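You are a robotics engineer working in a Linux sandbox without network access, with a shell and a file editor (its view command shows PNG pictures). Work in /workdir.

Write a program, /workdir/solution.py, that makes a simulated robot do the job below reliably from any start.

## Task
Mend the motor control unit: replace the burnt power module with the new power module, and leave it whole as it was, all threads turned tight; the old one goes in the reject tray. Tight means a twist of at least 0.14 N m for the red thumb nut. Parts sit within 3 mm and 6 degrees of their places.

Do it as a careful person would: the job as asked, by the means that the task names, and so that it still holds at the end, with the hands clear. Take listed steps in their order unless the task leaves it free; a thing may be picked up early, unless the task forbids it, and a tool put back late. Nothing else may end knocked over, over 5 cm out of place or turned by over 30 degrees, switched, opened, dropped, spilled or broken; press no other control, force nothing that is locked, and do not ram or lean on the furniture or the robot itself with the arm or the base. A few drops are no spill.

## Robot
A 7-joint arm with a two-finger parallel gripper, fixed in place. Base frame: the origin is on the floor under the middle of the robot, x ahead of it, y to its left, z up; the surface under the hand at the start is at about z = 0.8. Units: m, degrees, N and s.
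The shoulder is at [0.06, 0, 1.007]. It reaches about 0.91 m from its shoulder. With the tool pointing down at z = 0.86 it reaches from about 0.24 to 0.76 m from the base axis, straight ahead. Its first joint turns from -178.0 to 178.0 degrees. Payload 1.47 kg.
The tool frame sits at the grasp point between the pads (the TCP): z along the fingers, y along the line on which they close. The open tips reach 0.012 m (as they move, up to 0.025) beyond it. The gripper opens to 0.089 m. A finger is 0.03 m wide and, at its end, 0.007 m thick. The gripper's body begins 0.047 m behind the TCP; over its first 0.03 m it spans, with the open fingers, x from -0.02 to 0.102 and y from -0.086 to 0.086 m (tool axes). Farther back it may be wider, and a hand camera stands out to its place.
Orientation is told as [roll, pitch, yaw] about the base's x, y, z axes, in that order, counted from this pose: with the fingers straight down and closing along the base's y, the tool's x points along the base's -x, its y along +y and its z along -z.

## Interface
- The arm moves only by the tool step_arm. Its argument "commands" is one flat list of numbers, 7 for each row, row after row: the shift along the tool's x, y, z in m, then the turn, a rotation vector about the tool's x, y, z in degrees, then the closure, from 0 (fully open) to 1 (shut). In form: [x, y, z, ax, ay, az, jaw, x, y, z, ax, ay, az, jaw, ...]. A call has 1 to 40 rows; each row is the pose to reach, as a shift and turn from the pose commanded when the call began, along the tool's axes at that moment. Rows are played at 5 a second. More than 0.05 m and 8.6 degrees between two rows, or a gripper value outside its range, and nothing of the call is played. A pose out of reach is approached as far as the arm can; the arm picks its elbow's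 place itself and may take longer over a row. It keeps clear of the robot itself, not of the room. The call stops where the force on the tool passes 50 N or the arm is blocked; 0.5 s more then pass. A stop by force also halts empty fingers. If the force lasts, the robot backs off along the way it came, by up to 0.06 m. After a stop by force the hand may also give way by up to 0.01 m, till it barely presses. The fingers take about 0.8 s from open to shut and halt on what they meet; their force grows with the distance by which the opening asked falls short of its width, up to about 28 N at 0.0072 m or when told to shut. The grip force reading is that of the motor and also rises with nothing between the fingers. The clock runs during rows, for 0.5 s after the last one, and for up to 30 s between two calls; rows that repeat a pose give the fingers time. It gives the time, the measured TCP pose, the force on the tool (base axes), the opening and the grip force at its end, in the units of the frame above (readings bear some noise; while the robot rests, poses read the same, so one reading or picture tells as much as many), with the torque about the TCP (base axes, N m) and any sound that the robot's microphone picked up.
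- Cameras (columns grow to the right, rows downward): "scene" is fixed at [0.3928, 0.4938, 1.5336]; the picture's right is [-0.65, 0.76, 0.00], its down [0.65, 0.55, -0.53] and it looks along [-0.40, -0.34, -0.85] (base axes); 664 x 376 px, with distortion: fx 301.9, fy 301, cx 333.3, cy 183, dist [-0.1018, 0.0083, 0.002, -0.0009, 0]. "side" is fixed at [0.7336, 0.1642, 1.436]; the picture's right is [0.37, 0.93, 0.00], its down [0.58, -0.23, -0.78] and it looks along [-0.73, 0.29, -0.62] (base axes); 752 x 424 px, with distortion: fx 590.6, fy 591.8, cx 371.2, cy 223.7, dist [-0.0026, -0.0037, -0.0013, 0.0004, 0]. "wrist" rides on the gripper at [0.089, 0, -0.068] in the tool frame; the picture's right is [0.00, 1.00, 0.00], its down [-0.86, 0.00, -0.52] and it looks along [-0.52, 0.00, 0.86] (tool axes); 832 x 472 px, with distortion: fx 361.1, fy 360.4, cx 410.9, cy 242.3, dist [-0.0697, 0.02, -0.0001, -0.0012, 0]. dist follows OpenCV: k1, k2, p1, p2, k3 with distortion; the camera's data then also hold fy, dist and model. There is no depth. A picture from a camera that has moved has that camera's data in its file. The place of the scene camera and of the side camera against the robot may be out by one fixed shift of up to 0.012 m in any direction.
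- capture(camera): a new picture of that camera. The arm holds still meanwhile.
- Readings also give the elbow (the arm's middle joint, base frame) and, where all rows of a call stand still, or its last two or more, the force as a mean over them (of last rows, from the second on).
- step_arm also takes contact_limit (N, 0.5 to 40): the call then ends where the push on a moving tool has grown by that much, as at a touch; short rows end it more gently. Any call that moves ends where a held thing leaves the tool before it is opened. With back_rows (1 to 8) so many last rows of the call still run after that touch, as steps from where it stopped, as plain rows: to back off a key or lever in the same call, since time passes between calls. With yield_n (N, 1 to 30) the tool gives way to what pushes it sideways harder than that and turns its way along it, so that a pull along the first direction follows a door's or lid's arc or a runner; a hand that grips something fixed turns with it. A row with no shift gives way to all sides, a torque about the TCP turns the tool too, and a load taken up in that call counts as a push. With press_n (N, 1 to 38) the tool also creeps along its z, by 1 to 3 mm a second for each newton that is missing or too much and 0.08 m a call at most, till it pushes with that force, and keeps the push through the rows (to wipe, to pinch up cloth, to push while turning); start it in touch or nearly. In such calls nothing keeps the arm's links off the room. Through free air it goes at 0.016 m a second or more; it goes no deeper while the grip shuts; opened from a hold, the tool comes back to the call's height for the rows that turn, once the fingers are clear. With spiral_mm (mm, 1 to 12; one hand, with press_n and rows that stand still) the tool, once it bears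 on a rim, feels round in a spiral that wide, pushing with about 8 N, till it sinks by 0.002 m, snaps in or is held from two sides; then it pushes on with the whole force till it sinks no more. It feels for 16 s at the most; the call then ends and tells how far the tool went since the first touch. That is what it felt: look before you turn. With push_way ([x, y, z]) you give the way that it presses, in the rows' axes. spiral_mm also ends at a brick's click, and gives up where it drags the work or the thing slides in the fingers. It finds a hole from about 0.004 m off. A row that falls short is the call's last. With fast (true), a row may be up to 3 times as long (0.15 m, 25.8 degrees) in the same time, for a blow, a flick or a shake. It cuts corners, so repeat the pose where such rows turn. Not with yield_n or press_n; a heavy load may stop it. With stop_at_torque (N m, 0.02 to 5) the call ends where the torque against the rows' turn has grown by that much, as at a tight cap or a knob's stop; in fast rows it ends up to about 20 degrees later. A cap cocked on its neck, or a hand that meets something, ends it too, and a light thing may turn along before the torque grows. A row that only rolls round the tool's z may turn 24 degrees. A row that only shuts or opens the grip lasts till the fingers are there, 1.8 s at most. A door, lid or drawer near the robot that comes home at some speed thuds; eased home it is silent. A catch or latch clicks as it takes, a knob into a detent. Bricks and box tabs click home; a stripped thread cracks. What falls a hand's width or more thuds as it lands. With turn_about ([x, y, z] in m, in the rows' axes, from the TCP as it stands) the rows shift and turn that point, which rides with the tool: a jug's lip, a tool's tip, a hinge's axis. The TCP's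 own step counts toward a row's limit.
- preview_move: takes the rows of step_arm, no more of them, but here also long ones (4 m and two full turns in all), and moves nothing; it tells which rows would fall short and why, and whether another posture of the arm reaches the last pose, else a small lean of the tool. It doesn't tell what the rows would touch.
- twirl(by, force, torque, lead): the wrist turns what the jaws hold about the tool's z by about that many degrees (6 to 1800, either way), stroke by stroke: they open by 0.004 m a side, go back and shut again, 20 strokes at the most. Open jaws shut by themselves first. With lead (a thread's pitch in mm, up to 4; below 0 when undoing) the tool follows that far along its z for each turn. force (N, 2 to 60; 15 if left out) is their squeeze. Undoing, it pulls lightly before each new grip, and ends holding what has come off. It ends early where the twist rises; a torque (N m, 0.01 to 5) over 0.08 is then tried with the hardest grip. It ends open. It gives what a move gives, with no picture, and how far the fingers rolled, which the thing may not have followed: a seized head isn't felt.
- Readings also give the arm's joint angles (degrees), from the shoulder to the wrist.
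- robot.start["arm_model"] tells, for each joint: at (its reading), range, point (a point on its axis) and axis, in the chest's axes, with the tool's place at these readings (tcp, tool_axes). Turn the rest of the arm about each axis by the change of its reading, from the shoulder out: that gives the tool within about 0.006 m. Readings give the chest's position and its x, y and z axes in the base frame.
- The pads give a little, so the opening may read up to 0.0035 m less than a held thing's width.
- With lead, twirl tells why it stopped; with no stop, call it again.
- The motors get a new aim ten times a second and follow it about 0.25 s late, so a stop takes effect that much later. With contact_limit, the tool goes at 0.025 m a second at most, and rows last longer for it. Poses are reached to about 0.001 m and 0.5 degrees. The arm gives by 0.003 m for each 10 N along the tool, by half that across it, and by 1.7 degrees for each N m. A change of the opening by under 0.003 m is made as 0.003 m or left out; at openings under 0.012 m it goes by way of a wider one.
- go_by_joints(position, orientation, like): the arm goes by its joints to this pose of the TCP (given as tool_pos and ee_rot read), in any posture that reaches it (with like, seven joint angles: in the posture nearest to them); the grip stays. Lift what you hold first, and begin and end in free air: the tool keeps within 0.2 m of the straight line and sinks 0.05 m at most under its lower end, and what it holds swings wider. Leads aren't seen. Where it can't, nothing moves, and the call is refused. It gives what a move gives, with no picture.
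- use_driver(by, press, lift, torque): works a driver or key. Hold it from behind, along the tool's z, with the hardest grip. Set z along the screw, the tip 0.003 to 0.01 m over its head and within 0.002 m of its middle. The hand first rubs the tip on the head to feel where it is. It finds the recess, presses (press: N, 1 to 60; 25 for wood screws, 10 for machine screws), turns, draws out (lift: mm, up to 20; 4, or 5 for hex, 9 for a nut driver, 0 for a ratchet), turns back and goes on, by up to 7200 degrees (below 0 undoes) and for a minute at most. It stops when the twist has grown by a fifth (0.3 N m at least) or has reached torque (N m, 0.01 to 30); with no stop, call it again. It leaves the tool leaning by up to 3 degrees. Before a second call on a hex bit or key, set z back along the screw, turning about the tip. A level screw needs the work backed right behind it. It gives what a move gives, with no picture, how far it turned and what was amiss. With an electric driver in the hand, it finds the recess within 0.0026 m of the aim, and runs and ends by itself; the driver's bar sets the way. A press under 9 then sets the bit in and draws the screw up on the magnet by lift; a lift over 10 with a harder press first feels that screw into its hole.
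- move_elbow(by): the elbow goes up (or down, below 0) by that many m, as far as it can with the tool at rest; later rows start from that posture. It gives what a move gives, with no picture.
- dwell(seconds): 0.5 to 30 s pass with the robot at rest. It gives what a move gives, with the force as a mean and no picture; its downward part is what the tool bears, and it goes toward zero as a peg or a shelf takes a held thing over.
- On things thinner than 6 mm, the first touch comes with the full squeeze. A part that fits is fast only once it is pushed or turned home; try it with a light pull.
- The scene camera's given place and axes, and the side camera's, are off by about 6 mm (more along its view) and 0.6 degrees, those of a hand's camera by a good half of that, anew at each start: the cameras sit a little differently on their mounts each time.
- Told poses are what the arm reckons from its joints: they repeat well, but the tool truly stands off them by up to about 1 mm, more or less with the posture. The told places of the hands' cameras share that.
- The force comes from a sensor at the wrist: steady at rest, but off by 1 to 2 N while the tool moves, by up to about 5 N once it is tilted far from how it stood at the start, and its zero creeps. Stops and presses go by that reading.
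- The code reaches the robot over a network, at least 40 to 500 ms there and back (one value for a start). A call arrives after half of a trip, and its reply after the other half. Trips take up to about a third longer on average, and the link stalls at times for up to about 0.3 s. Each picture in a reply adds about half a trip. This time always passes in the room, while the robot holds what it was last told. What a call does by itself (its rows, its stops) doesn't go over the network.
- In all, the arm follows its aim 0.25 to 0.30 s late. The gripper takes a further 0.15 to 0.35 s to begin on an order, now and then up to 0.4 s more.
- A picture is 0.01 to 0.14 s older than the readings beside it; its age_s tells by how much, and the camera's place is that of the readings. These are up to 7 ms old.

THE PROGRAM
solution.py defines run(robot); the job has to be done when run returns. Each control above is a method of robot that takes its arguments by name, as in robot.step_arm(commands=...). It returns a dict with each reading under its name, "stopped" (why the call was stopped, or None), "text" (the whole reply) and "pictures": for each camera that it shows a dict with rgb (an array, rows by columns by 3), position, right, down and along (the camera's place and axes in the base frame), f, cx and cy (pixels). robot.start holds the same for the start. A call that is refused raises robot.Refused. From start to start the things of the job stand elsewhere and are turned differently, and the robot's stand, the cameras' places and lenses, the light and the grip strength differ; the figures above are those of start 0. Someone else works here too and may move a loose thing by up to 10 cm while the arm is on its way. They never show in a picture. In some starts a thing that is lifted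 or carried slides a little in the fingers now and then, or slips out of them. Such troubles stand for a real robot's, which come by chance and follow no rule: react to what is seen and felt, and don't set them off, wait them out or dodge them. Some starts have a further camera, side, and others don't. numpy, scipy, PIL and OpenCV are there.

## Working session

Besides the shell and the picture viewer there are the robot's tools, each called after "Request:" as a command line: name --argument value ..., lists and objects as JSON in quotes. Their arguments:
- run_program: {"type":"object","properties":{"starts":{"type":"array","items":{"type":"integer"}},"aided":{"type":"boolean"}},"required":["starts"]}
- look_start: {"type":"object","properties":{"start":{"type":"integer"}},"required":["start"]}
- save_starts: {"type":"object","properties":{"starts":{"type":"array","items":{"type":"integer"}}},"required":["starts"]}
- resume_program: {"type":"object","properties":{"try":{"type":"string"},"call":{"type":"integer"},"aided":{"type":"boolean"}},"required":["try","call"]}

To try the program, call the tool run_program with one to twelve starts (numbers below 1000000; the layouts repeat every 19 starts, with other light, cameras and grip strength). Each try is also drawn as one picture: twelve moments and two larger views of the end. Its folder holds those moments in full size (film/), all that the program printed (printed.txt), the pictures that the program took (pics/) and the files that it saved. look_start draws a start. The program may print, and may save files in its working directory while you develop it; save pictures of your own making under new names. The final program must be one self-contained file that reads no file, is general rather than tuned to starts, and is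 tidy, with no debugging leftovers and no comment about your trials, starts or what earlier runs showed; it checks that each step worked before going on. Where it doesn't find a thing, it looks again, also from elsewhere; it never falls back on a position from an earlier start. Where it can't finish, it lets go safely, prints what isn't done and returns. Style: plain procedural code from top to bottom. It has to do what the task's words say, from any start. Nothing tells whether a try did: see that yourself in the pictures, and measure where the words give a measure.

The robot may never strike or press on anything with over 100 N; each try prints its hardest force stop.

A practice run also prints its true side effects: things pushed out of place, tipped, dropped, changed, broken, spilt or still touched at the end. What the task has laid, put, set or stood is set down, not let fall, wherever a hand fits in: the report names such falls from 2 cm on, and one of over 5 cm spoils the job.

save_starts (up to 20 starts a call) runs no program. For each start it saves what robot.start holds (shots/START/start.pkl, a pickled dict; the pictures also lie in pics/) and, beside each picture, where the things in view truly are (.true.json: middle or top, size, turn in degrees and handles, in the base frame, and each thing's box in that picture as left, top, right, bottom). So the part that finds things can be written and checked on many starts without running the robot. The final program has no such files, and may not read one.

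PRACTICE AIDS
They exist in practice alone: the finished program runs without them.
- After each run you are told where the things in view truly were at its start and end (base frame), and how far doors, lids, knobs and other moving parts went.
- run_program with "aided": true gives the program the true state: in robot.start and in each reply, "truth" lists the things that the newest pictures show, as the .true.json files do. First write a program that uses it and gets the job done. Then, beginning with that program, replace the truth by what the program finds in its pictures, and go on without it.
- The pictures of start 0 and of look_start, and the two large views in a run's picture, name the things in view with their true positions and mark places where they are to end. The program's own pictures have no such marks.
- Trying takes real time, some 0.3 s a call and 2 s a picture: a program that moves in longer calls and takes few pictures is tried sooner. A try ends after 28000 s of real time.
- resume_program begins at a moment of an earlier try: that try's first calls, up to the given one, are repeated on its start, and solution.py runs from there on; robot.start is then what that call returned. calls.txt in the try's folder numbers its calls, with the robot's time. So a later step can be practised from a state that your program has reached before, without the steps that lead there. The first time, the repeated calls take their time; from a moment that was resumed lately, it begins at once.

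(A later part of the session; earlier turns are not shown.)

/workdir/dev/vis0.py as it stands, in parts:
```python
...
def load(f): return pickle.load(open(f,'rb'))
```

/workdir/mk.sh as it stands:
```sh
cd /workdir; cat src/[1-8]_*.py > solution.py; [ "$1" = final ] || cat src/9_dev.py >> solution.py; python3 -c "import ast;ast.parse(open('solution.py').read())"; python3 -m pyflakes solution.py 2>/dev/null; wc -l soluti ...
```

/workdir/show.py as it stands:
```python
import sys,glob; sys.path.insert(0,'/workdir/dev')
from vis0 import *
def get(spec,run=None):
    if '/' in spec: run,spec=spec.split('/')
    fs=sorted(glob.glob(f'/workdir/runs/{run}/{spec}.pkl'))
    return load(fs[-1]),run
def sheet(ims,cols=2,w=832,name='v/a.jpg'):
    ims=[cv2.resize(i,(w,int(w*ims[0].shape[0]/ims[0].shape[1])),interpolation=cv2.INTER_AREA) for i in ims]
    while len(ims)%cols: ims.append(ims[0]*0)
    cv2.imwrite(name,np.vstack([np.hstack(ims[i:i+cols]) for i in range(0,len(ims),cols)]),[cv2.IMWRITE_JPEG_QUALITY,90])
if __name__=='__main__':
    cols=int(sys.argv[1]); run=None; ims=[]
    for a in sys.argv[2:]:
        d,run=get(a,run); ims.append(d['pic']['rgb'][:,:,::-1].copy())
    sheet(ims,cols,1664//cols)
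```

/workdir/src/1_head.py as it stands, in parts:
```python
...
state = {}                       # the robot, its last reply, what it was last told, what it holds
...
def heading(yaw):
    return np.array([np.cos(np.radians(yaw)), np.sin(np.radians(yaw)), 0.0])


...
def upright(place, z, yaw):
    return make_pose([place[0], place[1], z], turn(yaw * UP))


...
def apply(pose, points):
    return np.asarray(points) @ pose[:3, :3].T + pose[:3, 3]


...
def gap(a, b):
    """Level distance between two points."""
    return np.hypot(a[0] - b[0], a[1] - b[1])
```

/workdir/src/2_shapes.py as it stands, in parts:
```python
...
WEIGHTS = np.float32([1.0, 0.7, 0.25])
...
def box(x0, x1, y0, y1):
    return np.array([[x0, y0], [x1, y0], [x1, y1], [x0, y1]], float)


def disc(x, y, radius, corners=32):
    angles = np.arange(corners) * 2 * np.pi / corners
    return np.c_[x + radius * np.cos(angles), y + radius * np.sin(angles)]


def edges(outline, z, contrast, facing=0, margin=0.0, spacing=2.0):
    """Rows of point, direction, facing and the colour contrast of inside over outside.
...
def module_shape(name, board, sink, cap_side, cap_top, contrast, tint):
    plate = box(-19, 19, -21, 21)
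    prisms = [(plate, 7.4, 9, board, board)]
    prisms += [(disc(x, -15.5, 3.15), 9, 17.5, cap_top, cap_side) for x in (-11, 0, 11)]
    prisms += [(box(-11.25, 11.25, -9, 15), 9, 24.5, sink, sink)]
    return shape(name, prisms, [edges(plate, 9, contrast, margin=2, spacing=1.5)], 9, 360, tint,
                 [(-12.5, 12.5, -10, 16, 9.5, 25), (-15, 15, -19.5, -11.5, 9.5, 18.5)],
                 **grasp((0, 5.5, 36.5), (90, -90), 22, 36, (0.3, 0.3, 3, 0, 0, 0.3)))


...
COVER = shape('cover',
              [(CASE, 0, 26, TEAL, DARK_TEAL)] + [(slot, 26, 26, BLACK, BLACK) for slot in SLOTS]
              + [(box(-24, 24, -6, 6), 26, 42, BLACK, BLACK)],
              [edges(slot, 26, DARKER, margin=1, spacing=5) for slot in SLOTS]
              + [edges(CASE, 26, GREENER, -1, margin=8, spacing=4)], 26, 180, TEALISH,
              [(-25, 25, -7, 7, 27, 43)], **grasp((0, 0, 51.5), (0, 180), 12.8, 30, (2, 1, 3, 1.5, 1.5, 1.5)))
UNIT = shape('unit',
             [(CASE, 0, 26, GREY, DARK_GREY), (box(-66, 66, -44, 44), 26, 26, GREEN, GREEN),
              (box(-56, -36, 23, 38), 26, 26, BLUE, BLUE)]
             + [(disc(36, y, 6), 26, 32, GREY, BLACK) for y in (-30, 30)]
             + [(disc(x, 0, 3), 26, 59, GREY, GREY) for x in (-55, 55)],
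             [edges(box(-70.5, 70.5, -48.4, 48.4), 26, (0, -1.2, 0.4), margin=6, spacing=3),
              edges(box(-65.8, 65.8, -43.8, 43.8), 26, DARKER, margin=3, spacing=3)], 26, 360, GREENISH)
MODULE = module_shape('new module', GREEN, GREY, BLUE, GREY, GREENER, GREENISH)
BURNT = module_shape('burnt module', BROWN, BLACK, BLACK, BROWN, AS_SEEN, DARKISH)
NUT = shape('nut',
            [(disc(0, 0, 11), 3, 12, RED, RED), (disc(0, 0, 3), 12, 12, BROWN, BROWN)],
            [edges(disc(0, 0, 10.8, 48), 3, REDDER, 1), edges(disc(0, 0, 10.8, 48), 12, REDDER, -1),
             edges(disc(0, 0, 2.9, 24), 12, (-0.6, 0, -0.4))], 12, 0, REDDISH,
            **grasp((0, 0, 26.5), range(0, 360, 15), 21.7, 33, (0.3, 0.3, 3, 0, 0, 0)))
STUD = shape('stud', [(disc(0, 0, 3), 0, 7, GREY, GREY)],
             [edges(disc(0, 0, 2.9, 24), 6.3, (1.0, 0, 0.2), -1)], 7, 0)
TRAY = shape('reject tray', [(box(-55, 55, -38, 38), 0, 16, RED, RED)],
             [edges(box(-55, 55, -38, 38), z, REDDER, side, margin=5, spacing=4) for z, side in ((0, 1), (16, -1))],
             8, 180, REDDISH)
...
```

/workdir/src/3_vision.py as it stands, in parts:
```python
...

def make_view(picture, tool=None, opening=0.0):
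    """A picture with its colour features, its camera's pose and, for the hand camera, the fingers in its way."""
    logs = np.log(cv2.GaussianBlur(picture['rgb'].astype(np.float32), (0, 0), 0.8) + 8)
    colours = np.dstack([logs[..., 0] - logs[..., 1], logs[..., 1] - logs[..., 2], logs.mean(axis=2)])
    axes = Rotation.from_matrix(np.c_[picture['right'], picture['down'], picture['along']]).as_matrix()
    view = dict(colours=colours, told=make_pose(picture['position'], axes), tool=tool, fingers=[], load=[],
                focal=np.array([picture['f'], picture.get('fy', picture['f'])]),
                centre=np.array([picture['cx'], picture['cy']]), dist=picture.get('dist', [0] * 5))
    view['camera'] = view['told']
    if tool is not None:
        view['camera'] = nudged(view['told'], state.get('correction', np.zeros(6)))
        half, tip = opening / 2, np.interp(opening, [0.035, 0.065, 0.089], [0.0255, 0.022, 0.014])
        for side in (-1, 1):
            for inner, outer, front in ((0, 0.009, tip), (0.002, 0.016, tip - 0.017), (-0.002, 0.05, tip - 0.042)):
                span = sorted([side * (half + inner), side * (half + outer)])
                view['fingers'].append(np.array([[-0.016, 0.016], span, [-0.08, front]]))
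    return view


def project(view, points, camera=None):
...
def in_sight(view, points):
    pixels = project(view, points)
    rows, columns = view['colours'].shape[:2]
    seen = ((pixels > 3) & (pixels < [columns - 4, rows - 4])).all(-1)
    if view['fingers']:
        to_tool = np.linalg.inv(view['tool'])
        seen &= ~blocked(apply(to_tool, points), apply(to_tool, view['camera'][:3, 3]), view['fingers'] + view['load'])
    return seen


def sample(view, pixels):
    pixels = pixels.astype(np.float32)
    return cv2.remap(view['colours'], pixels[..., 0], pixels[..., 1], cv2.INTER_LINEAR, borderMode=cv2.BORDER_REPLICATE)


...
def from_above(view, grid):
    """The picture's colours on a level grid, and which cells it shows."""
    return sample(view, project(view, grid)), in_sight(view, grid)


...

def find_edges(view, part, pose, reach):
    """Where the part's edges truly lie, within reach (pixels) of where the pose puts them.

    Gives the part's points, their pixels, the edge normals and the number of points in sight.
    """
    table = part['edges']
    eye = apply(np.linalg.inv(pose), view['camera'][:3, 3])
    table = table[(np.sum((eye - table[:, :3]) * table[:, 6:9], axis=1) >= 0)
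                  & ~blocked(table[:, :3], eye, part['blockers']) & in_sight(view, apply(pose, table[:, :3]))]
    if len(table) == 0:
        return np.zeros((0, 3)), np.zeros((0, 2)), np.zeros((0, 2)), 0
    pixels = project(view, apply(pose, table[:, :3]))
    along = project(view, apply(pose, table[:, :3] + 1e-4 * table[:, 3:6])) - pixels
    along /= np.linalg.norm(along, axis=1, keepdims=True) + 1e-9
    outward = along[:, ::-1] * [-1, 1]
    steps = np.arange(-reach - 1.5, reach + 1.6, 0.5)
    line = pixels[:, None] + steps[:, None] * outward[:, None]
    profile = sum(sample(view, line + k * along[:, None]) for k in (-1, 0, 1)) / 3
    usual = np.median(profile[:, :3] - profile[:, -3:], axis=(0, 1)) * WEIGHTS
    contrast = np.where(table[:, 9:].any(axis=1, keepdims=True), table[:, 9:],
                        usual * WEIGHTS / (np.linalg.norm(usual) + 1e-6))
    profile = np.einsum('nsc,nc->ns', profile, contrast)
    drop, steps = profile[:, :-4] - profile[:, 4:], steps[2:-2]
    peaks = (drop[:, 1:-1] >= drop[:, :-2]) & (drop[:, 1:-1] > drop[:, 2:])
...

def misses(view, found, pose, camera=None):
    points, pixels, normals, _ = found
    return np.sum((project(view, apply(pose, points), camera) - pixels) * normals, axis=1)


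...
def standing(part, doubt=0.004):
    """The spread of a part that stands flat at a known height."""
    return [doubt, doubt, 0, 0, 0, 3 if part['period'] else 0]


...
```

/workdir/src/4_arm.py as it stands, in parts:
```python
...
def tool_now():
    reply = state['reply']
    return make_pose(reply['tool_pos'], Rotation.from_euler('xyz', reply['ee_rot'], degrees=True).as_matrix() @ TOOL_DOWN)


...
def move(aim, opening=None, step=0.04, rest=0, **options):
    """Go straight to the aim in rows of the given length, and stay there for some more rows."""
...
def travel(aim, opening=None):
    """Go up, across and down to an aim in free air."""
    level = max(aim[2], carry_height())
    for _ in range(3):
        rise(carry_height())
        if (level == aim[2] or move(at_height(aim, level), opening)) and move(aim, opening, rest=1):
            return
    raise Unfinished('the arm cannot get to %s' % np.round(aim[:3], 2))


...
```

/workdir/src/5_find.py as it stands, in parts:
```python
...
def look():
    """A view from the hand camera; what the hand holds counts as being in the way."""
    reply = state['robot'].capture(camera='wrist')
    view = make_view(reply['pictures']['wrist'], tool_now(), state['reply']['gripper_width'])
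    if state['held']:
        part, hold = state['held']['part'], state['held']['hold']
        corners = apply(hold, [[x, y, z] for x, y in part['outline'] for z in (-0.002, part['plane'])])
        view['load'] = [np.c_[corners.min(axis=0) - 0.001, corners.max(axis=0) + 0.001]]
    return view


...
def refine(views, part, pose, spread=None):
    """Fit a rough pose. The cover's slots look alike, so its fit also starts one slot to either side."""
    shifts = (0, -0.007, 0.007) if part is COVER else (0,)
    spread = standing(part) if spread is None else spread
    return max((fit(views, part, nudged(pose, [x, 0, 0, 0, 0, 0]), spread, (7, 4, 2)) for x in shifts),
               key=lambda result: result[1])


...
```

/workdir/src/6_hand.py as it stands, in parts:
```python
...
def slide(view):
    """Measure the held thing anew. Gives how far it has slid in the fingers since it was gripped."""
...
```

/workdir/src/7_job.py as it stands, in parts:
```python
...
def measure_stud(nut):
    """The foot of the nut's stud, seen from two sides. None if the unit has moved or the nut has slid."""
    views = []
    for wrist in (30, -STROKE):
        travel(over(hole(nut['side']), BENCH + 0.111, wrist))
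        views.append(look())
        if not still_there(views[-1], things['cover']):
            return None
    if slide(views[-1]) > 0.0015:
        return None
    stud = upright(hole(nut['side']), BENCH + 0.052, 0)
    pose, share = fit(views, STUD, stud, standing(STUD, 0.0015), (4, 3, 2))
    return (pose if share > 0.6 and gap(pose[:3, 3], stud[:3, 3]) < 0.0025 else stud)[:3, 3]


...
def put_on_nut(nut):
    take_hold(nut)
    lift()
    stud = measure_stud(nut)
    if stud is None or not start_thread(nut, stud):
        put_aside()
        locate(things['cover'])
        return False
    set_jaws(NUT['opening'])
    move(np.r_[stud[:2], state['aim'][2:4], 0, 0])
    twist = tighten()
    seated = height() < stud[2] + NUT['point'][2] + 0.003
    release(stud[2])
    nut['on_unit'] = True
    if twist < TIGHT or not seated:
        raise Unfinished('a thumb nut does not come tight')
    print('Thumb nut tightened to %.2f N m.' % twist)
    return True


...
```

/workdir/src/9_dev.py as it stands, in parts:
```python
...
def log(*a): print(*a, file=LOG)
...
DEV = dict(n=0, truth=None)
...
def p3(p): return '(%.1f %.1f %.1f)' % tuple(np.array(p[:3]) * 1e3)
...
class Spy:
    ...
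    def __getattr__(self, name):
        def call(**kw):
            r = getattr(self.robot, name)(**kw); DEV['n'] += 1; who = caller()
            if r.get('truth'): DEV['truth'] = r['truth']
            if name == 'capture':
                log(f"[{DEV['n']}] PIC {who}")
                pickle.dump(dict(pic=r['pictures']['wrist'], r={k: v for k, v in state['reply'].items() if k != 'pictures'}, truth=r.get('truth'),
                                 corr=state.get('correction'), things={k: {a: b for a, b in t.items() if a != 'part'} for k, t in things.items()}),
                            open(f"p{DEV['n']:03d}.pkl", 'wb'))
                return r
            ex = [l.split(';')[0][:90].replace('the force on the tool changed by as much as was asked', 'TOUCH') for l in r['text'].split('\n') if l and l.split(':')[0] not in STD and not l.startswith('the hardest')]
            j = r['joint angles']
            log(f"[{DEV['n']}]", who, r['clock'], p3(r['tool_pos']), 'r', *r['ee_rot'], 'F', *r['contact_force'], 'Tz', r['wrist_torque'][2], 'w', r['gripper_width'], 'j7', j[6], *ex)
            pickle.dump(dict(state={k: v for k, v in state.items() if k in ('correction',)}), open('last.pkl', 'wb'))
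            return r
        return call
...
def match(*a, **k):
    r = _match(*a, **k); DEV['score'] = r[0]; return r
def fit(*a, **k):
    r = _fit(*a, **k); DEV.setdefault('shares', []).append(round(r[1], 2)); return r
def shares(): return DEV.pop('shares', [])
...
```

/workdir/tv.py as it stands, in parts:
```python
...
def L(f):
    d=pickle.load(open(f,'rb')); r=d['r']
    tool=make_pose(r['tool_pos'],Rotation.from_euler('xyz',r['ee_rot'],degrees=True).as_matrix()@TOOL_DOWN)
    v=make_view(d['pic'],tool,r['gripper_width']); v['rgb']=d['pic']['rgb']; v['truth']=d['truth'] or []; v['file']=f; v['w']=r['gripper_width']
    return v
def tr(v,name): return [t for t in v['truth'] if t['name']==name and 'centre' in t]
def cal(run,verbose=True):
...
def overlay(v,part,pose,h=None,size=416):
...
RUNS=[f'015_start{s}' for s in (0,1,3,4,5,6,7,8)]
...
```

```bash
cd /workdir && grep "^  \*\|^==" runs/017_start4/log.txt | cut -c1-170 | awk '/put_on_nut/{n++} n>0' | grep  "slide\|stud\|==\|note_hold\|touch" | head -36; tail -1 runs/017_start4/log.txt
```

```text
== STEP put_on_nut at call 219
  * note_hold nut (0.6 0.3 26.6) [np.float64(0.76)] (181.6 581.5 800.0) y-0.0 t0.3 ERR(0.6 0.5 0.0) y-0 tt0
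  * slide 2.0 (-1.3 0.3 27.2) [np.float64(0.57), np.float64(0.56), np.float64(0.13)] (184.2 466.2 883.7) y120.2 t0.3 ERR(1.1 0.2 -0.3) y0 tt1
  * measure_stud None
  * touch_down -0.5
== EVENT again put_on_nut
== STEP put_on_nut at call 242
  * note_hold nut (-0.0 0.2 26.3) [np.float64(0.77)] (180.4 580.5 800.0) y-0.0 t0.2 ERR(0.4 0.5 -0.0) y-0 tt0
  * slide 2.0 (-1.7 0.3 27.4) [np.float64(0.57), np.float64(0.57), np.float64(0.17)] (184.9 465.6 883.5) y120.0 t0.3 ERR(0.8 0.6 -0.5) y-0 tt0
  * measure_stud None
  * touch_down -1.1
== EVENT again put_on_nut
== STEP put_on_nut at call 265
  * note_hold nut (-0.3 0.5 26.4) [np.float64(0.81)] (181.1 580.4 800.0) y-0.1 t0.2 ERR(0.1 0.4 0.0) y-0 tt0
  * slide 1.2 (-0.7 -0.3 25.8) [np.float64(0.64), np.float64(0.65), np.float64(0.19)] (184.4 465.1 885.3) y120.1 t0.4 ERR(-0.6 -1.0 0.3) y0 tt1
  * measure_stud (183.2 464.9 852.0) hole(-0.8 -0.6 0.0) [np.float64(0.92)]
  * touch_down +0.4
== STEP put_on_nut at call 314
  * note_hold nut (0.6 -0.3 26.8) [np.float64(0.87)] (372.9 481.5 800.0) y-0.2 t0.2 ERR(-0.1 0.6 -0.0) y-0 tt0
  * slide 3.1 (-2.0 0.4 28.4) [np.float64(0.79), np.float64(0.78), np.float64(0.1)] (294.9 480.6 882.3) y138.9 t0.1 ERR(1.9 0.6 -1.7) y-0 tt0
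  * measure_stud None
  * touch_down -1.5
== EVENT again put_on_nut
== STEP put_on_nut at call 339
  * note_hold nut (0.5 0.0 26.5) [np.float64(0.76)] (372.1 492.3 800.0) y0.1 t0.1 ERR(0.1 0.3 -0.0) y0 tt0
  * slide 2.7 (-1.6 0.6 28.1) [np.float64(0.76), np.float64(0.78), np.float64(0.1)] (294.7 480.6 883.2) y138.8 t0.1 ERR(1.7 0.5 -1.8) y-0 tt0
  * measure_stud None
  * touch_down -1.4
== EVENT again put_on_nut
== STEP put_on_nut at call 362
  * note_hold nut (0.5 0.2 26.2) [np.float64(0.79)] (371.7 492.3 800.0) y-0.1 t0.1 ERR(0.7 0.3 -0.0) y-0 tt0
  * slide 3.0 (-2.0 0.4 27.8) [np.float64(0.84), np.float64(0.41), np.float64(0.12)] (294.9 480.4 883.4) y138.7 t0.0 ERR(1.9 0.4 -1.6) y-0 tt0
  * measure_stud None
  * touch_down -1.6
== EVENT again put_on_nut
== STEP put_on_nut at call 388
cpu 23.542240641
```

```bash
cd /workdir && python3 - <<'E'
s=open('tv.py').read()
s=s.replace("    d=pickle.load(open(f,'rb')); r=d['r']\n","    d=pickle.load(open(f,'rb')); r=d['r']\n    if 'corr' in d: state['correction']=d['corr'] if d['corr'] is not None else np.zeros(6)\n")
s=s.replace("v['w']=r['gripper_width']","v['w']=r['gripper_width']; v['things']=d.get('things')")
open('tv.py','w').write(s)
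s=open('src/9_dev.py').read()
s=s.replace("append(round(r[1], 2))","append(round(float(r[1]), 2))")
open('src/9_dev.py','w').write(s)
E
cat > t7.py <<'E'
from tv import *
import re
ims=[]
for run in sys.argv[1:]:
    o=run+' '
    for l in open(f'runs/{run}/log.txt'):
        m=re.match(r'\[(\d+)\] PIC measure_stud',l)
        if not m: continue
        v=L(f'runs/{run}/p{int(m[1]):03d}.pkl')
        t=min([t for k,t in v['things'].items() if 'nut' in k and 'first_hold' in t and not t['on_unit']],key=lambda t:0)
        n=min(tr(v,'red thumb nut'),key=lambda t:gap(t['centre'],v['tool'][:3,3]))
        t=[t for k,t in v['things'].items() if 'nut' in k and not t['on_unit']][0]
        start=v['tool']@t['first_hold']
        p,sh=fit([v],NUT,start,[0,0,.003,0,0,0],(6,3,2))
        o+=f" {(p-start)[2,3]*1e3:.1f}/{(n['centre'][2]-.006-start[2,3])*1e3:.1f}({sh:.2f})"
        if len(ims)<60: ims.append(overlay(v,NUT,p,None,277))
    print(o)
sheet(ims[::2][:18],6,277)
E
python3 t7.py 017_start0 017_start4
```

```text
017_start0  0.9/-0.4(0.54) -0.4/0.0(0.58) 0.8/0.7(0.67) -0.1/-0.0(0.69) 1.0/0.1(0.61) 0.3/0.5(0.54) 1.7/0.4(0.60) 0.4/-0.0(0.56) 0.5/-0.1(0.60) -0.1/0.1(0.58) 0.7/0.2(0.54) 0.0/0.4(0.54) 0.5/0.6(0.54) -0.6/0.0(0.65)
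017_start4  0.3/0.1(0.61) 1.7/-0.3(0.50) -0.0/-0.1(0.54) 0.9/-0.6(0.51) -0.2/0.3(0.53) 1.3/0.4(0.38) 0.1/0.2(0.63) 1.1/0.1(0.61) -0.3/-0.3(0.78) 0.7/0.2(0.60) 0.1/0.4(0.81) 1.0/0.0(0.56) -0.1/-0.5(0.81) 0.7/0.2(0.39) 0.1/-0.3(0.67) 0.9/-0.4(0.57) -0.4/-0.5(0.76) 0.4/-0.3(0.64) -0.2/-0.1(0.76) 0.9/-0.4(0.61)
```

View /workdir/v/a.jpg

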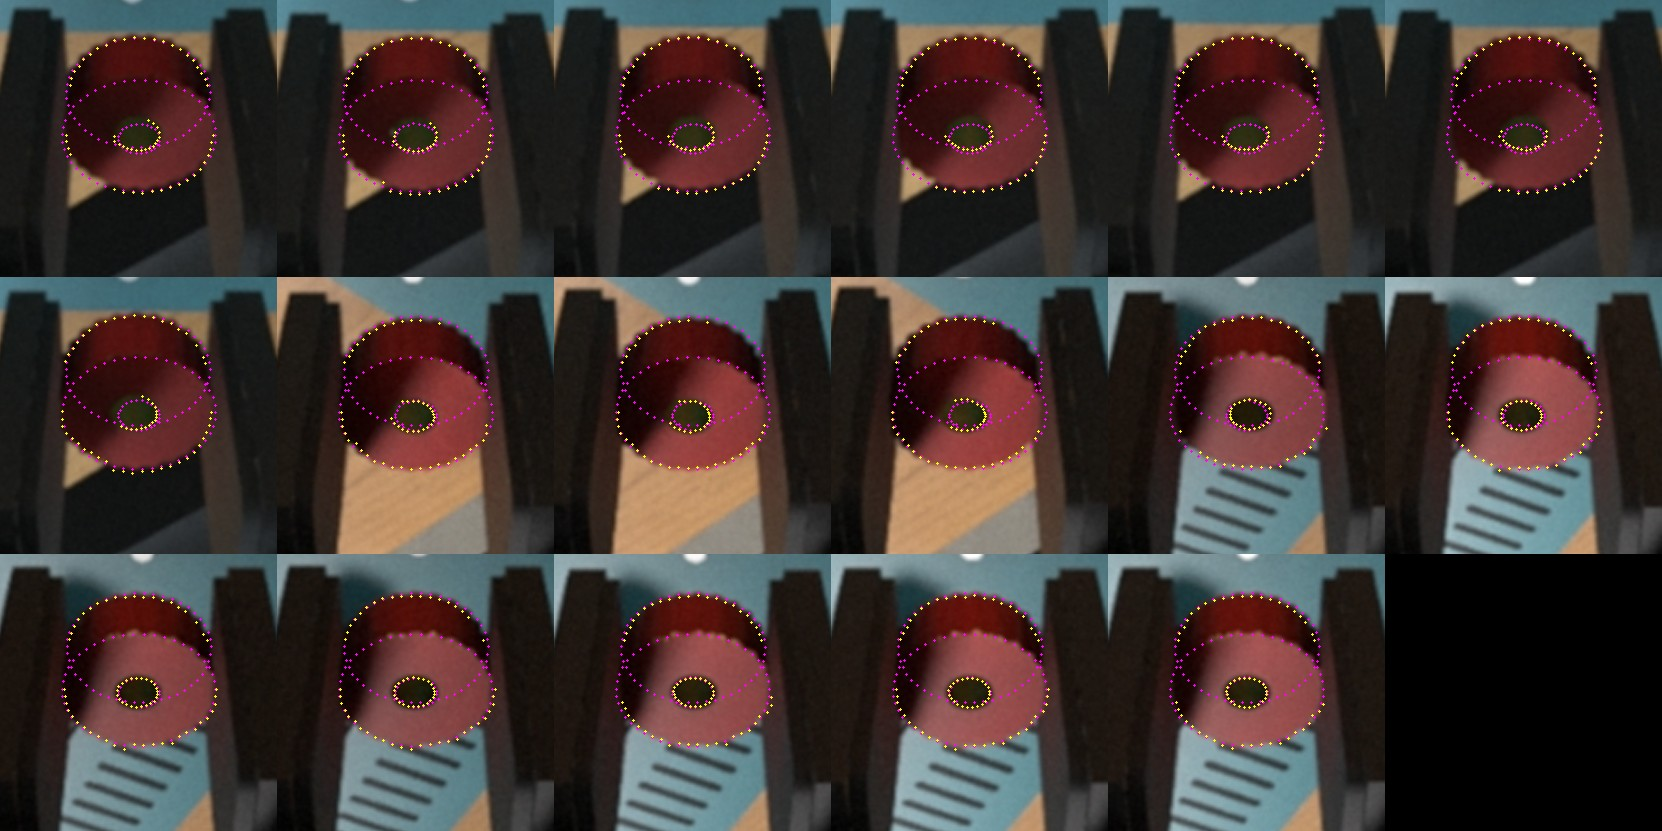

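```bash
cd /workdir && cp src/3_vision.py dev/3_vision_old.py && python3 - <<'E'
s=open('src/3_vision.py').read()
s=s.replace('''def make_view(picture, tool=None, opening=0.0):
    """A picture with its colour features, its camera's pose and, for the hand camera, the fingers in its way."""
    logs = np.log(cv2.GaussianBlur(picture['rgb'].astype(np.float32), (0, 0), 0.8) + 8)
    colours = np.dstack([logs[..., 0] - logs[..., 1], logs[..., 1] - logs[..., 2], logs.mean(axis=2)])
''','''def colours_of(rgb):
    logs = np.log(rgb + 8)
    return np.dstack([logs[..., 0] - logs[..., 1], logs[..., 1] - logs[..., 2], logs.mean(axis=2)])


def make_view(picture, tool=None, opening=0.0):
    """A picture with its camera's pose and, for the hand camera, the fingers in its way."""
    image = cv2.GaussianBlur(picture['rgb'].astype(np.float32), (0, 0), 0.8)
''')
s=s.replace("colours=colours, told","image=image, told").replace("view['colours']","view['image']")
s=s.replace("return sample(view, project(view, grid)), in_sight","return colours_of(sample(view, project(view, grid))), in_sight")
a=s.index("    steps = np.arange(-reach - 1.5"); b=s.index("def misses")
s=s[:a]+'''
    def across(middles, steps):
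        line = middles[:, None] + steps[:, None] * outward[:, None]
        return sum(sample(view, line + k * along[:, None]) for k in (-1, 0, 1)) / 3

    steps = np.arange(-reach - 2, reach + 2.1, 0.5)
    profile = colours_of(across(pixels, steps))
    usual = np.median(profile[:, :3] - profile[:, -3:], axis=(0, 1)) * WEIGHTS
    contrast = np.where(table[:, 9:].any(axis=1, keepdims=True), table[:, 9:],
                        usual * WEIGHTS / (np.linalg.norm(usual) + 1e-6))
    shift, drop = steepest_drop(np.einsum('nsc,nc->ns', profile, contrast), steps, reach)
    pixels += shift[:, None] * outward
    # Log colours pull an edge toward its darker side, so its exact place is taken from the plain ones.
    steps = np.arange(-3.5, 3.6, 0.5)
    profile = across(pixels, steps)
    shift, _ = steepest_drop(np.einsum('nsc,nc->ns', profile, profile[:, 3] - profile[:, -4]), steps, 2)
    pixels += shift[:, None] * outward
    return table[drop > 0.08, :3], pixels[drop > 0.08], outward[drop > 0.08], len(table)


'''+s[b:]
s=s.replace('''def find_edges(''','''def steepest_drop(profiles, steps, reach):
    """Where each profile falls fastest, near its middle by preference, and by how much."""
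    drop, steps = profiles[:, :-4] - profiles[:, 4:], steps[3:-3]
    peaks = (drop[:, 1:-1] >= drop[:, :-2]) & (drop[:, 1:-1] > drop[:, 2:]) & (drop[:, 1:-1] > 0)
    best = np.argmax(peaks * drop[:, 1:-1] * np.exp(-0.5 * (steps / reach) ** 2), axis=1)
    index = np.arange(len(profiles))
    before, peak, after = [drop[index, best + k] for k in range(3)]
    shift = steps[best] + 0.25 * (before - after) / np.minimum(before - 2 * peak + after, -1e-6)
    return shift * peaks[index, best], peak * peaks[index, best]


def find_edges(''')
open('src/3_vision.py','w').write(s)
E
cat > t8.py <<'E'
from tv import *
import re
# signed residuals (mm, outward +) per edge group at the fitted pose
def groups(v,part,pose,acc):
    f=find_edges(v,part,pose,3); m=-misses(v,f,pose)
    mm=m*np.linalg.norm(apply(pose,f[0])-v['camera'][:3,3],axis=1)/361*1e3
    for p,e in zip(f[0]*1e3,mm):
        if part is NUT or part is STUD: k=(round(np.hypot(*p[:2]),0),round(p[2]))
        elif part is COVER: k='rim' if abs(p[0])>60 or abs(p[1])>45 else 'slot'
        elif part is UNIT: k='out' if abs(p[0])>69 or abs(p[1])>47 else 'in'
        else: k=round(p[2])
        acc.setdefault((part['name'],k),[]).append(e)
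acc={};E={}
for r in RUNS:
    cal(r); G=lambda pat:[L(f) for f in sorted(glob.glob(f'runs/{r}/{pat}.pkl'))]
    for pat,part,name,z in (('sock0',UNIT,'motor control unit',.8),('burnt_look*',BURNT,'burnt power module',.8155),('tray',TRAY,'reject tray',.8),('new_look*',MODULE,'power module',.8),('cal[123]',COVER,'control unit cover',.826),('nut?_look*',NUT,'red thumb nut',.8),('n?_over',NUT,'red thumb nut',.852)):
        for v in G(pat):
            ts=tr(v,name)
            if not ts: continue
            t=min(ts,key=lambda t:gap(t['centre'],v['tool'][:3,3]))
            if gap(t['centre'],v['tool'][:3,3])>.02: continue
            p,sh=refine([v],part,upright(t['centre'],z,t['yaw'])); groups(v,part,p,acc)
            E.setdefault(pat,[]).append([*(v['tool'][:2,:2].T@(p[:2,3]-t['centre'][:2]))*1e3,sh])
for k,e in acc.items(): print(k,len(e),np.round(np.percentile(e,[25,50,75]),2))
for k,e in E.items(): print(k,len(e),np.round(np.mean(e,0),2),np.round(np.std(e,0),2),round(np.min(np.array(e)[:,2]),2))
E
python3 t8.py; python3 t7.py 017_start0 017_start4
```

```text
015_start0  0.73/0.98 0.64/0.97 0.59/0.96 0.67/0.95 [-1.8  6.7  3.9] [0.04 0.05 0.05] err [ 0.2 -0.4] 0.0 med 0.13
015_start1  0.76/0.98 0.71/0.98 0.65/0.98 0.66/0.98 [-0.9 -2.1 -1.3] [0.18 0.01 0.02] err [-0.6 -0.3] 0.7 med 0.11
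015_start3  0.74/0.98 0.67/0.98 0.65/0.97 0.68/0.97 [-1.7  0.9  4.3] [-0.29  0.19  0.13] err [-0.3  0.9] -0.9 med 0.19
015_start4  0.66/0.98 0.55/0.96 0.71/0.98 0.63/0.98 [ 0.5  5.2 -0.7] [ 0.04 -0.02 -0.02] err [-0.   0.2] -0.2 med 0.14
015_start5  0.75/0.98 0.66/0.98 0.60/0.98 0.68/0.98 [ 0.6 -3.6  4.6] [-0.3   0.01 -0.  ] err [ 0.3 -0.1] 0.2 med 0.16
015_start6  0.67/0.98 0.53/0.96 0.66/0.98 0.60/0.98 [ 2.1  1.8 -6.8] [-0.12  0.2   0.07] err [-0.2  0.1] 0.7 med 0.14
015_start7  0.73/0.98 0.63/0.97 0.64/0.97 0.68/0.98 [-1.2 -0.6  5.8] [0.03 0.21 0.11] err [-0.2  0.2] -1.1 med 0.29
015_start8  0.72/0.98 0.66/0.98 0.74/0.98 0.71/0.98 [ 4.1 -1.3 -0.3] [0.28 0.18 0.06] err [-0.8 -0.9] -0.1 med 0.14
('unit', 'out') 918 [-0.44 -0.36 -0.26]
('unit', 'in') 918 [-0.    0.06  0.14]
('burnt module', 9) 1124 [0.   0.1  0.29]
('reject tray', 0) 164 [-0.1  -0.03  0.03]
('reject tray', 16) 208 [-0.49 -0.01  0.08]
('new module', 9) 1140 [-0.01  0.07  0.14]
('cover', 'slot') 4107 [-0.04  0.01  0.07]
('cover', 'rim') 1516 [-0.08 -0.02  0.04]
('nut', (np.float64(11.0), 3)) 1058 [-0.07  0.    0.06]
('nut', (np.float64(11.0), 12)) 1246 [-0.04  0.01  0.05]
('nut', (np.float64(3.0), 12)) 1152 [0.15 0.21 0.27]
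sock0 8 [ 0.13 -0.24  0.94] [0.49 0.35 0.01] 0.9
burnt_look* 16 [ 0.68 -0.21  0.87] [0.5  0.28 0.09] 0.72
tray 6 [-0.14  0.15  0.76] [0.98 0.63 0.09] 0.61
new_look* 16 [-0.33 -0.31  0.95] [0.45 0.31 0.05] 0.84
cal[123] 24 [-0.03 -0.03  0.97] [0.41 0.48 0.  ] 0.96
nut?_look* 32 [-0.16 -0.32  0.99] [0.53 0.3  0.02] 0.92
n?_over 16 [-0.08  0.38  0.99] [0.41 0.52 0.01] 0.96
017_start0  0.2/-0.4(0.90) -0.2/0.0(0.74) 0.3/0.7(0.86) 0.2/-0.0(0.76) 0.3/0.1(0.90) 0.4/0.5(0.69) 1.0/0.4(0.76) 0.6/-0.0(0.69) -0.1/-0.1(0.81) 0.3/0.1(0.69) 0.0/0.2(0.65) 0.5/0.4(0.72) 0.2/0.6(0.69) -0.4/0.0(0.72)
017_start4  0.5/0.1(0.81) 1.6/-0.3(0.74) 0.3/-0.1(0.74) 0.9/-0.6(0.74) -0.1/0.3(0.60) 1.3/0.4(0.65) -0.2/0.2(0.69) 1.2/0.1(0.64) -0.2/-0.3(0.82) 0.8/0.2(0.68) 0.3/0.4(0.89) 1.2/0.0(0.88) -0.0/-0.5(0.85) 0.7/0.2(0.54) 0.2/-0.3(0.86) 1.1/-0.4(0.79) -0.3/-0.5(0.93) 0.6/-0.3(0.81) -0.1/-0.1(0.91) 1.1/-0.4(0.87)
```

```bash
cd /workdir && cat > t9.py <<'E'
from tv import *
for run in ('017_start0','017_start4'):
    M=[]
    for f in sorted(glob.glob(f'runs/{run}/p*.pkl')):
        v=L(f); m=np.linalg.inv(v['tool'])@v['told']; M.append([*m[:3,3]*1e3,*Rotation.from_matrix(m[:3,:3]).as_rotvec(degrees=True)])
    M=np.array(M); d=M-np.median(M,0); print(np.round(np.median(M,0),2),np.round(d.std(0),2),np.round(np.abs(d).max(0),2))
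print(pickle.load(open(f,'rb'))['pic'].keys())
E
python3 t9.py; awk '/put_on_nut/{n++} n==3' runs/017_start4/log.txt | grep -v "^  \* \(recog\|note\)" | cut -c1-175 | sed -n 10,52p
```

```text
[ 88.77   0.12 -68.34 -24.38 -24.47  87.61] [0.33 0.25 0.23 0.08 0.07 0.04] [1.17 0.67 0.78 0.2  0.16 0.12]
[ 87.76   0.18 -69.2  -24.4  -24.39  87.56] [0.42 0.34 0.16 0.05 0.05 0.03] [1.02 1.05 0.35 0.13 0.12 0.08]
dict_keys(['position', 'right', 'down', 'along', 'f', 'cx', 'cy', 'fy', 'dist', 'model', 'age_s', 'rgb'])
```

```bash
cd /workdir && cat > t9.py <<'E'
from tv import *
import re
for run in ('017_start0','017_start4'):
    who={int(m[1]):m[2] for m in (re.match(r'\[(\d+)\] PIC (\S+)',l) for l in open(f'runs/{run}/log.txt')) if m}
    M=[]
    for n in who:
        v=L(f'runs/{run}/p{n:03d}.pkl'); m=np.linalg.inv(v['tool'])@v['told']; M.append([*m[:3,3]*1e3])
    M=np.array(M); d=np.linalg.norm(M-np.median(M,0),axis=1); by={}
    for w,e in zip(who.values(),d): by.setdefault(w.split('<')[0],[]).append(e)
    print({k:(round(np.mean(e),2),round(max(e),2)) for k,e in by.items()})
E
python3 t9.py | sed 's/np.float64//g'; grep -v "^  \* \(recog\|note\)" runs/017_start4/log.txt | awk '/^\[28[0-9]|^\[29|^\[30|^\[31[0-4]/' | cut -c1-185
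```

```text
{'survey': ((0.67), (0.83)), 'calibrate_on_cover': ((0.22), (0.38)), 'view_from_above': ((0.51), (1.17)), 'take_hold': ((0.38), (0.52)), 'note_hold': ((0.36), (0.61)), 'reject_burnt_module': ((0.88), (0.88)), 'plug_in_new_module': ((0.47), (0.6)), 'put_on_cover': ((0.31), (0.36)), 'measure_stud': ((0.44), (0.68))}
{'survey': ((0.44), (0.57)), 'calibrate_on_cover': ((0.49), (0.68)), 'view_from_above': ((0.67), (1.16)), 'take_hold': ((0.39), (0.79)), 'note_hold': ((0.42), (0.97)), 'reject_burnt_module': ((0.35), (0.35)), 'plug_in_new_module': ((0.31), (0.31)), 'put_on_cover': ((0.54), (0.56)), 'measure_stud': ((0.56), (0.88))}
[29] take_off_nut<logged 40.3 (182.0 465.3 879.5) r 0.0 0.1 15.2 F -2.5 -4.4 0.8 Tz -0.02 w 0.0216 j7 -102.4
[30] stroke<take_off_nut 44.5 (182.8 466.0 879.5) r -0.2 -0.1 135.1 F 0.0 0.0 -0.1 Tz 0.0 w 0.0328 j7 125.3
[280] travel<measure_stud 471.1 (183.5 465.1 911.0) r 0.1 -0.4 15.1 F -0.2 -0.4 -0.3 Tz 0.0 w 0.022 j7 -117.5
[281] PIC measure_stud<put_on_nut
[282] settle<start_thread 472.6 (181.8 464.5 889.7) r 0.1 -0.3 15.0 F -0.2 -0.4 -0.1 Tz 0.0 w 0.022 j7 -116.5
[283] settle<start_thread 473.6 (182.6 465.6 889.8) r 0.1 -0.3 15.0 F -0.3 -0.1 -0.1 Tz 0.0 w 0.022 j7 -116.5
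[284] settle<start_thread 474.6 (182.7 464.4 889.5) r 0.1 -0.3 15.0 F -0.3 -0.2 -0.1 Tz 0.0 w 0.022 j7 -116.6
[285] settle<start_thread 475.6 (182.8 465.5 889.6) r 0.1 -0.4 15.0 F -0.2 -0.3 0.0 Tz 0.0 w 0.022 j7 -116.5
[286] touch_down<start_thread 477.5 (182.4 465.3 884.2) r 0.0 -0.3 15.0 F -0.5 -0.2 0.1 Tz 0.0 w 0.0216 j7 -116.2 stopped in row 7: TOUCH
[287] start_thread<put_on_nut 484.5 (182.5 465.2 883.5) r -0.6 0.0 135.0 F -3.5 1.0 -0.4 Tz 0.02 w 0.0216 j7 121.9
[288] comes_free<start_thread 486.0 (182.5 465.1 883.5) r -0.7 0.0 134.9 F -1.3 -0.1 -0.6 Tz 0.0 w 0.0216 j7 122.0 stopped in row 5: TOUCH
[289] comes_free<start_thread 486.8 (182.5 465.1 883.5) r -0.7 -0.1 135.1 F -2.5 1.5 -0.6 Tz 0.01 w 0.0216 j7 121.7
[290] set_jaws<put_on_nut 487.9 (183.2 464.2 882.9) r -0.4 0.2 135.1 F -0.2 -0.3 0.0 Tz -0.01 w 0.0328 j7 121.9
[291] put_on_nut<logged 488.7 (183.3 464.2 882.9) r -0.4 0.2 135.1 F -0.2 -0.3 0.1 Tz 0.0 w 0.0328 j7 121.9
[292] stroke<tighten 491.8 (182.5 465.0 883.2) r 0.3 -0.2 15.0 F -0.2 -0.1 0.0 Tz 0.0 w 0.0328 j7 -115.3
[293] stroke<tighten 495.2 (182.6 465.4 882.1) r -0.2 0.0 134.9 F -3.1 2.1 -0.1 Tz 0.02 w 0.022 j7 122.5
[294] stroke<tighten 498.6 (183.0 465.2 881.9) r -0.1 -0.4 15.2 F -0.3 -0.1 0.1 Tz 0.0 w 0.0328 j7 -115.0
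[295] stroke<tighten 502.2 (182.3 465.5 881.4) r -0.2 0.0 134.7 F -3.3 1.6 0.0 Tz 0.02 w 0.0216 j7 122.7
[296] stroke<tighten 505.7 (182.6 464.6 881.0) r 0.0 -0.3 15.4 F -0.2 -0.5 -0.6 Tz 0.0 w 0.0328 j7 -115.3
[297] stroke<tighten 509.2 (182.3 465.2 880.9) r -0.2 -0.1 135.0 F -3.0 2.0 0.0 Tz 0.02 w 0.0216 j7 122.3
[298] stroke<tighten 512.6 (183.0 464.7 880.8) r 0.2 -0.3 15.6 F -0.1 -0.5 0.3 Tz 0.0 w 0.0328 j7 -115.7
[299] stroke<tighten 516.2 (182.2 465.3 880.3) r -0.1 0.1 135.0 F -3.3 -0.2 0.1 Tz 0.01 w 0.022 j7 122.6
[300] stroke<tighten 519.6 (182.6 465.2 880.4) r 0.1 -0.3 15.3 F -0.2 -0.2 0.3 Tz -0.01 w 0.0328 j7 -115.4
[301] stroke<tighten 523.2 (182.2 465.3 879.6) r -0.3 -0.1 135.0 F -2.2 2.4 0.0 Tz 0.0 w 0.0216 j7 122.3
[302] stroke<tighten 526.7 (182.7 464.3 879.2) r 0.1 -0.2 15.3 F -0.4 -0.5 -0.2 Tz 0.0 w 0.0328 j7 -115.5
[303] stroke<tighten 530.3 (182.1 465.2 878.8) r -0.1 0.1 134.9 F -3.1 -0.7 0.0 Tz 0.0 w 0.0216 j7 122.6
[304] tighten<put_on_nut 533.1 (182.9 464.8 878.7) r 0.4 0.0 -44.8 F -0.3 0.0 0.1 Tz 0.0 w 0.0328 j7 -56.3
[305] tighten<put_on_nut 570.2 (182.5 464.9 877.4) r 0.5 0.5 -118.0 F -0.3 -0.2 -0.1 Tz 0.0 w 0.0328 j7 18.2 fingers rolled: 467.0 strokes: 5 stopped: the twist at the wrist rose to the
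[306] tighten<put_on_nut 571.2 (182.5 465.0 877.6) r 0.5 0.5 -104.8 F -0.1 -0.1 -0.1 Tz 0.0 w 0.0328 j7 5.1
[307] set_jaws<tighten 572.6 (182.5 465.0 877.6) r 0.5 0.5 -104.8 F 0.1 -0.3 0.0 Tz 0.13 w 0.022 j7 5.1
[308] tighten<put_on_nut 573.6 (182.6 465.0 877.5) r 0.4 0.5 -108.6 F 0.4 -0.6 0.1 Tz 0.2 w 0.022 j7 8.8
[309] tighten<put_on_nut 574.5 (182.6 465.0 877.5) r 0.4 0.4 -112.6 F 0.1 -0.1 0.0 Tz 0.23 w 0.022 j7 12.7
[310] tighten<put_on_nut 575.5 (182.6 464.9 877.5) r 0.4 0.4 -116.8 F -0.2 -0.5 -0.1 Tz 0.14 w 0.022 j7 16.9
[311] tighten<put_on_nut 576.5 (182.6 464.8 877.4) r 0.4 0.4 -120.6 F -0.7 -0.6 0.0 Tz 0.19 w 0.0216 j7 20.6
[312] tighten<put_on_nut 577.5 (182.5 464.8 877.4) r 0.4 0.4 -124.6 F 0.0 -0.1 -0.1 Tz 0.25 w 0.0216 j7 24.6
[313] set_jaws<release 578.7 (182.5 464.8 877.4) r 0.4 0.4 -125.1 F -0.3 -0.1 -0.1 Tz 0.0 w 0.0328 j7 25.1
[314] release<put_on_nut 579.9 (182.6 465.2 897.7) r 0.4 0.4 -125.1 F -0.3 -0.1 0.1 Tz -0.01 w 0.0328 j7 24.1
```

```bash
cd /workdir && python3 - <<'E'
def sub(f,a,b,n=1):
    s=open(f).read(); assert a in s,(f,a); open(f,'w').write(s.replace(a,b) if n==0 else s.replace(a,b,n))
sub('src/2_shapes.py',"box(-70.5, 70.5, -48.4, 48.4)","CASE")
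sub('src/2_shapes.py',"edges(disc(0, 0, 2.9, 24), 12,","edges(disc(0, 0, 3.1, 24), 12,")
sub('src/2_shapes.py',"(0.3, 0.3, 3, 0, 0, 0.3)","(0.3, 0, 3, 0, 0, 0.3)")
sub('src/2_shapes.py',"(0.3, 0.3, 3, 0, 0, 0)","(0, 0, 3, 0, 0, 0)")
sub('src/5_find.py',"    reply = state['robot'].capture(camera='wrist')\n    view = make_view(reply['pictures']['wrist'], tool_now(), state['reply']['gripper_width'])",
"    reply = state['robot'].capture(camera='wrist')\n    state['reply'] = {**state['reply'], **reply}\n    view = make_view(reply['pictures']['wrist'], tool_now(), state['reply']['gripper_width'])")
sub('src/4_arm.py',"    for _ in range(3):\n        error = aim[:2] - tool_now()[:2, 3]\n        if np.hypot(*error) < 0.0006:","    for _ in range(3):\n        error = aim[:2] - tool_now()[:2, 3]\n        if np.hypot(*error) < 0.0007:")
sub('src/7_job.py',"move(np.r_[stud[:2], state['aim'][2:4], 0, 0])","move(np.r_[stud[:2], state['aim'][2] + 0.0007, state['aim'][3], 0, 0])")
sub('src/7_job.py',"if slide(views[-1]) > 0.0015:","if slide(views[-1]) > 0.002:")
sub('src/9_dev.py',"""log(f"[{DEV['n']}] PIC {who}")""","""log(f"[{DEV['n']}] PIC {who}", p3(np.array(r['tool_pos']) - state['reply']['tool_pos']) if 'tool_pos' in r else list(r))""")
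sub('src/9_dev.py',"for k, v in state['reply'].items() if k != 'pictures'}","for k, v in {**state['reply'], **r}.items() if k != 'pictures'}")
sub('src/9_dev.py',"            pickle.dump(dict(state={k: v for k, v in state.items() if k in ('correction',)}), open('last.pkl', 'wb'))\n","")
E
python3 - <<'E'
import sys; sys.argv=['x']
exec(open('/workdir/tv.py').read().split("if __name__")[0])
for r in RUNS:
    cal(r,False); G=lambda pat:[L(f) for f in sorted(glob.glob(f'runs/{r}/{pat}.pkl'))]
    o=r[9:]
    for v in G('s0_held*')+G('s1_held*'):
        u=tr(v,'motor control unit')[0]; c=tr(v,'control unit cover')[0]
        cp,sh=fit([v],COVER,upright(c['centre'],.826,c['yaw']),standing(COVER))
        s=min([np.array(u['centre'])+k*.055*heading(u['yaw']) for k in(-1,1)],key=lambda s:gap(s,v['tool'][:3,3]))
        hole=min([apply(cp,[k*.055,0,0]) for k in(-1,1)],key=lambda q:gap(q,s))
        p,sh=fit([v],STUD,upright(hole,.852,0),standing(STUD,.0015),(4,3,2))
        e=v['tool'][:3,:3].T@(p[:3,3]-s)*1e3; h=v['tool'][:3,:3].T@(p[:3,3]-hole)*1e3
        o+=f" {sh:.2f}({e[0]:.1f},{e[1]:.1f})h({h[0]:.1f},{h[1]:.1f})"
    print(o)
E
bash mk.sh
```

```text
0 0.83(0.4,0.3)h(-0.1,-0.5) 0.92(0.9,0.5)h(0.7,-0.9)
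1 1.00(1.2,-0.7)h(0.5,0.9) 0.83(0.3,-0.1)h(0.8,0.7)
3 1.00(1.6,0.4)h(1.5,-0.4) 1.00(1.1,0.3)h(0.5,-0.7)
4 0.75(0.3,-0.0)h(0.6,0.2) 0.75(0.6,-0.6)h(0.3,0.3)
5 1.00(1.0,0.1)h(-0.0,-0.0) 0.00(0.8,0.3)h(-0.0,0.1)
6 0.83(0.5,-0.9)h(0.3,-0.6) 0.92(-0.1,0.0)h(0.1,-0.8)
7 0.92(0.8,-0.2)h(0.1,-0.5) 1.00(1.2,-0.0)h(1.2,0.1)
8 0.75(0.8,-1.0)h(0.3,0.0) 1.00(1.0,-0.7)h(0.4,-0.2)
1331 solution.py
```

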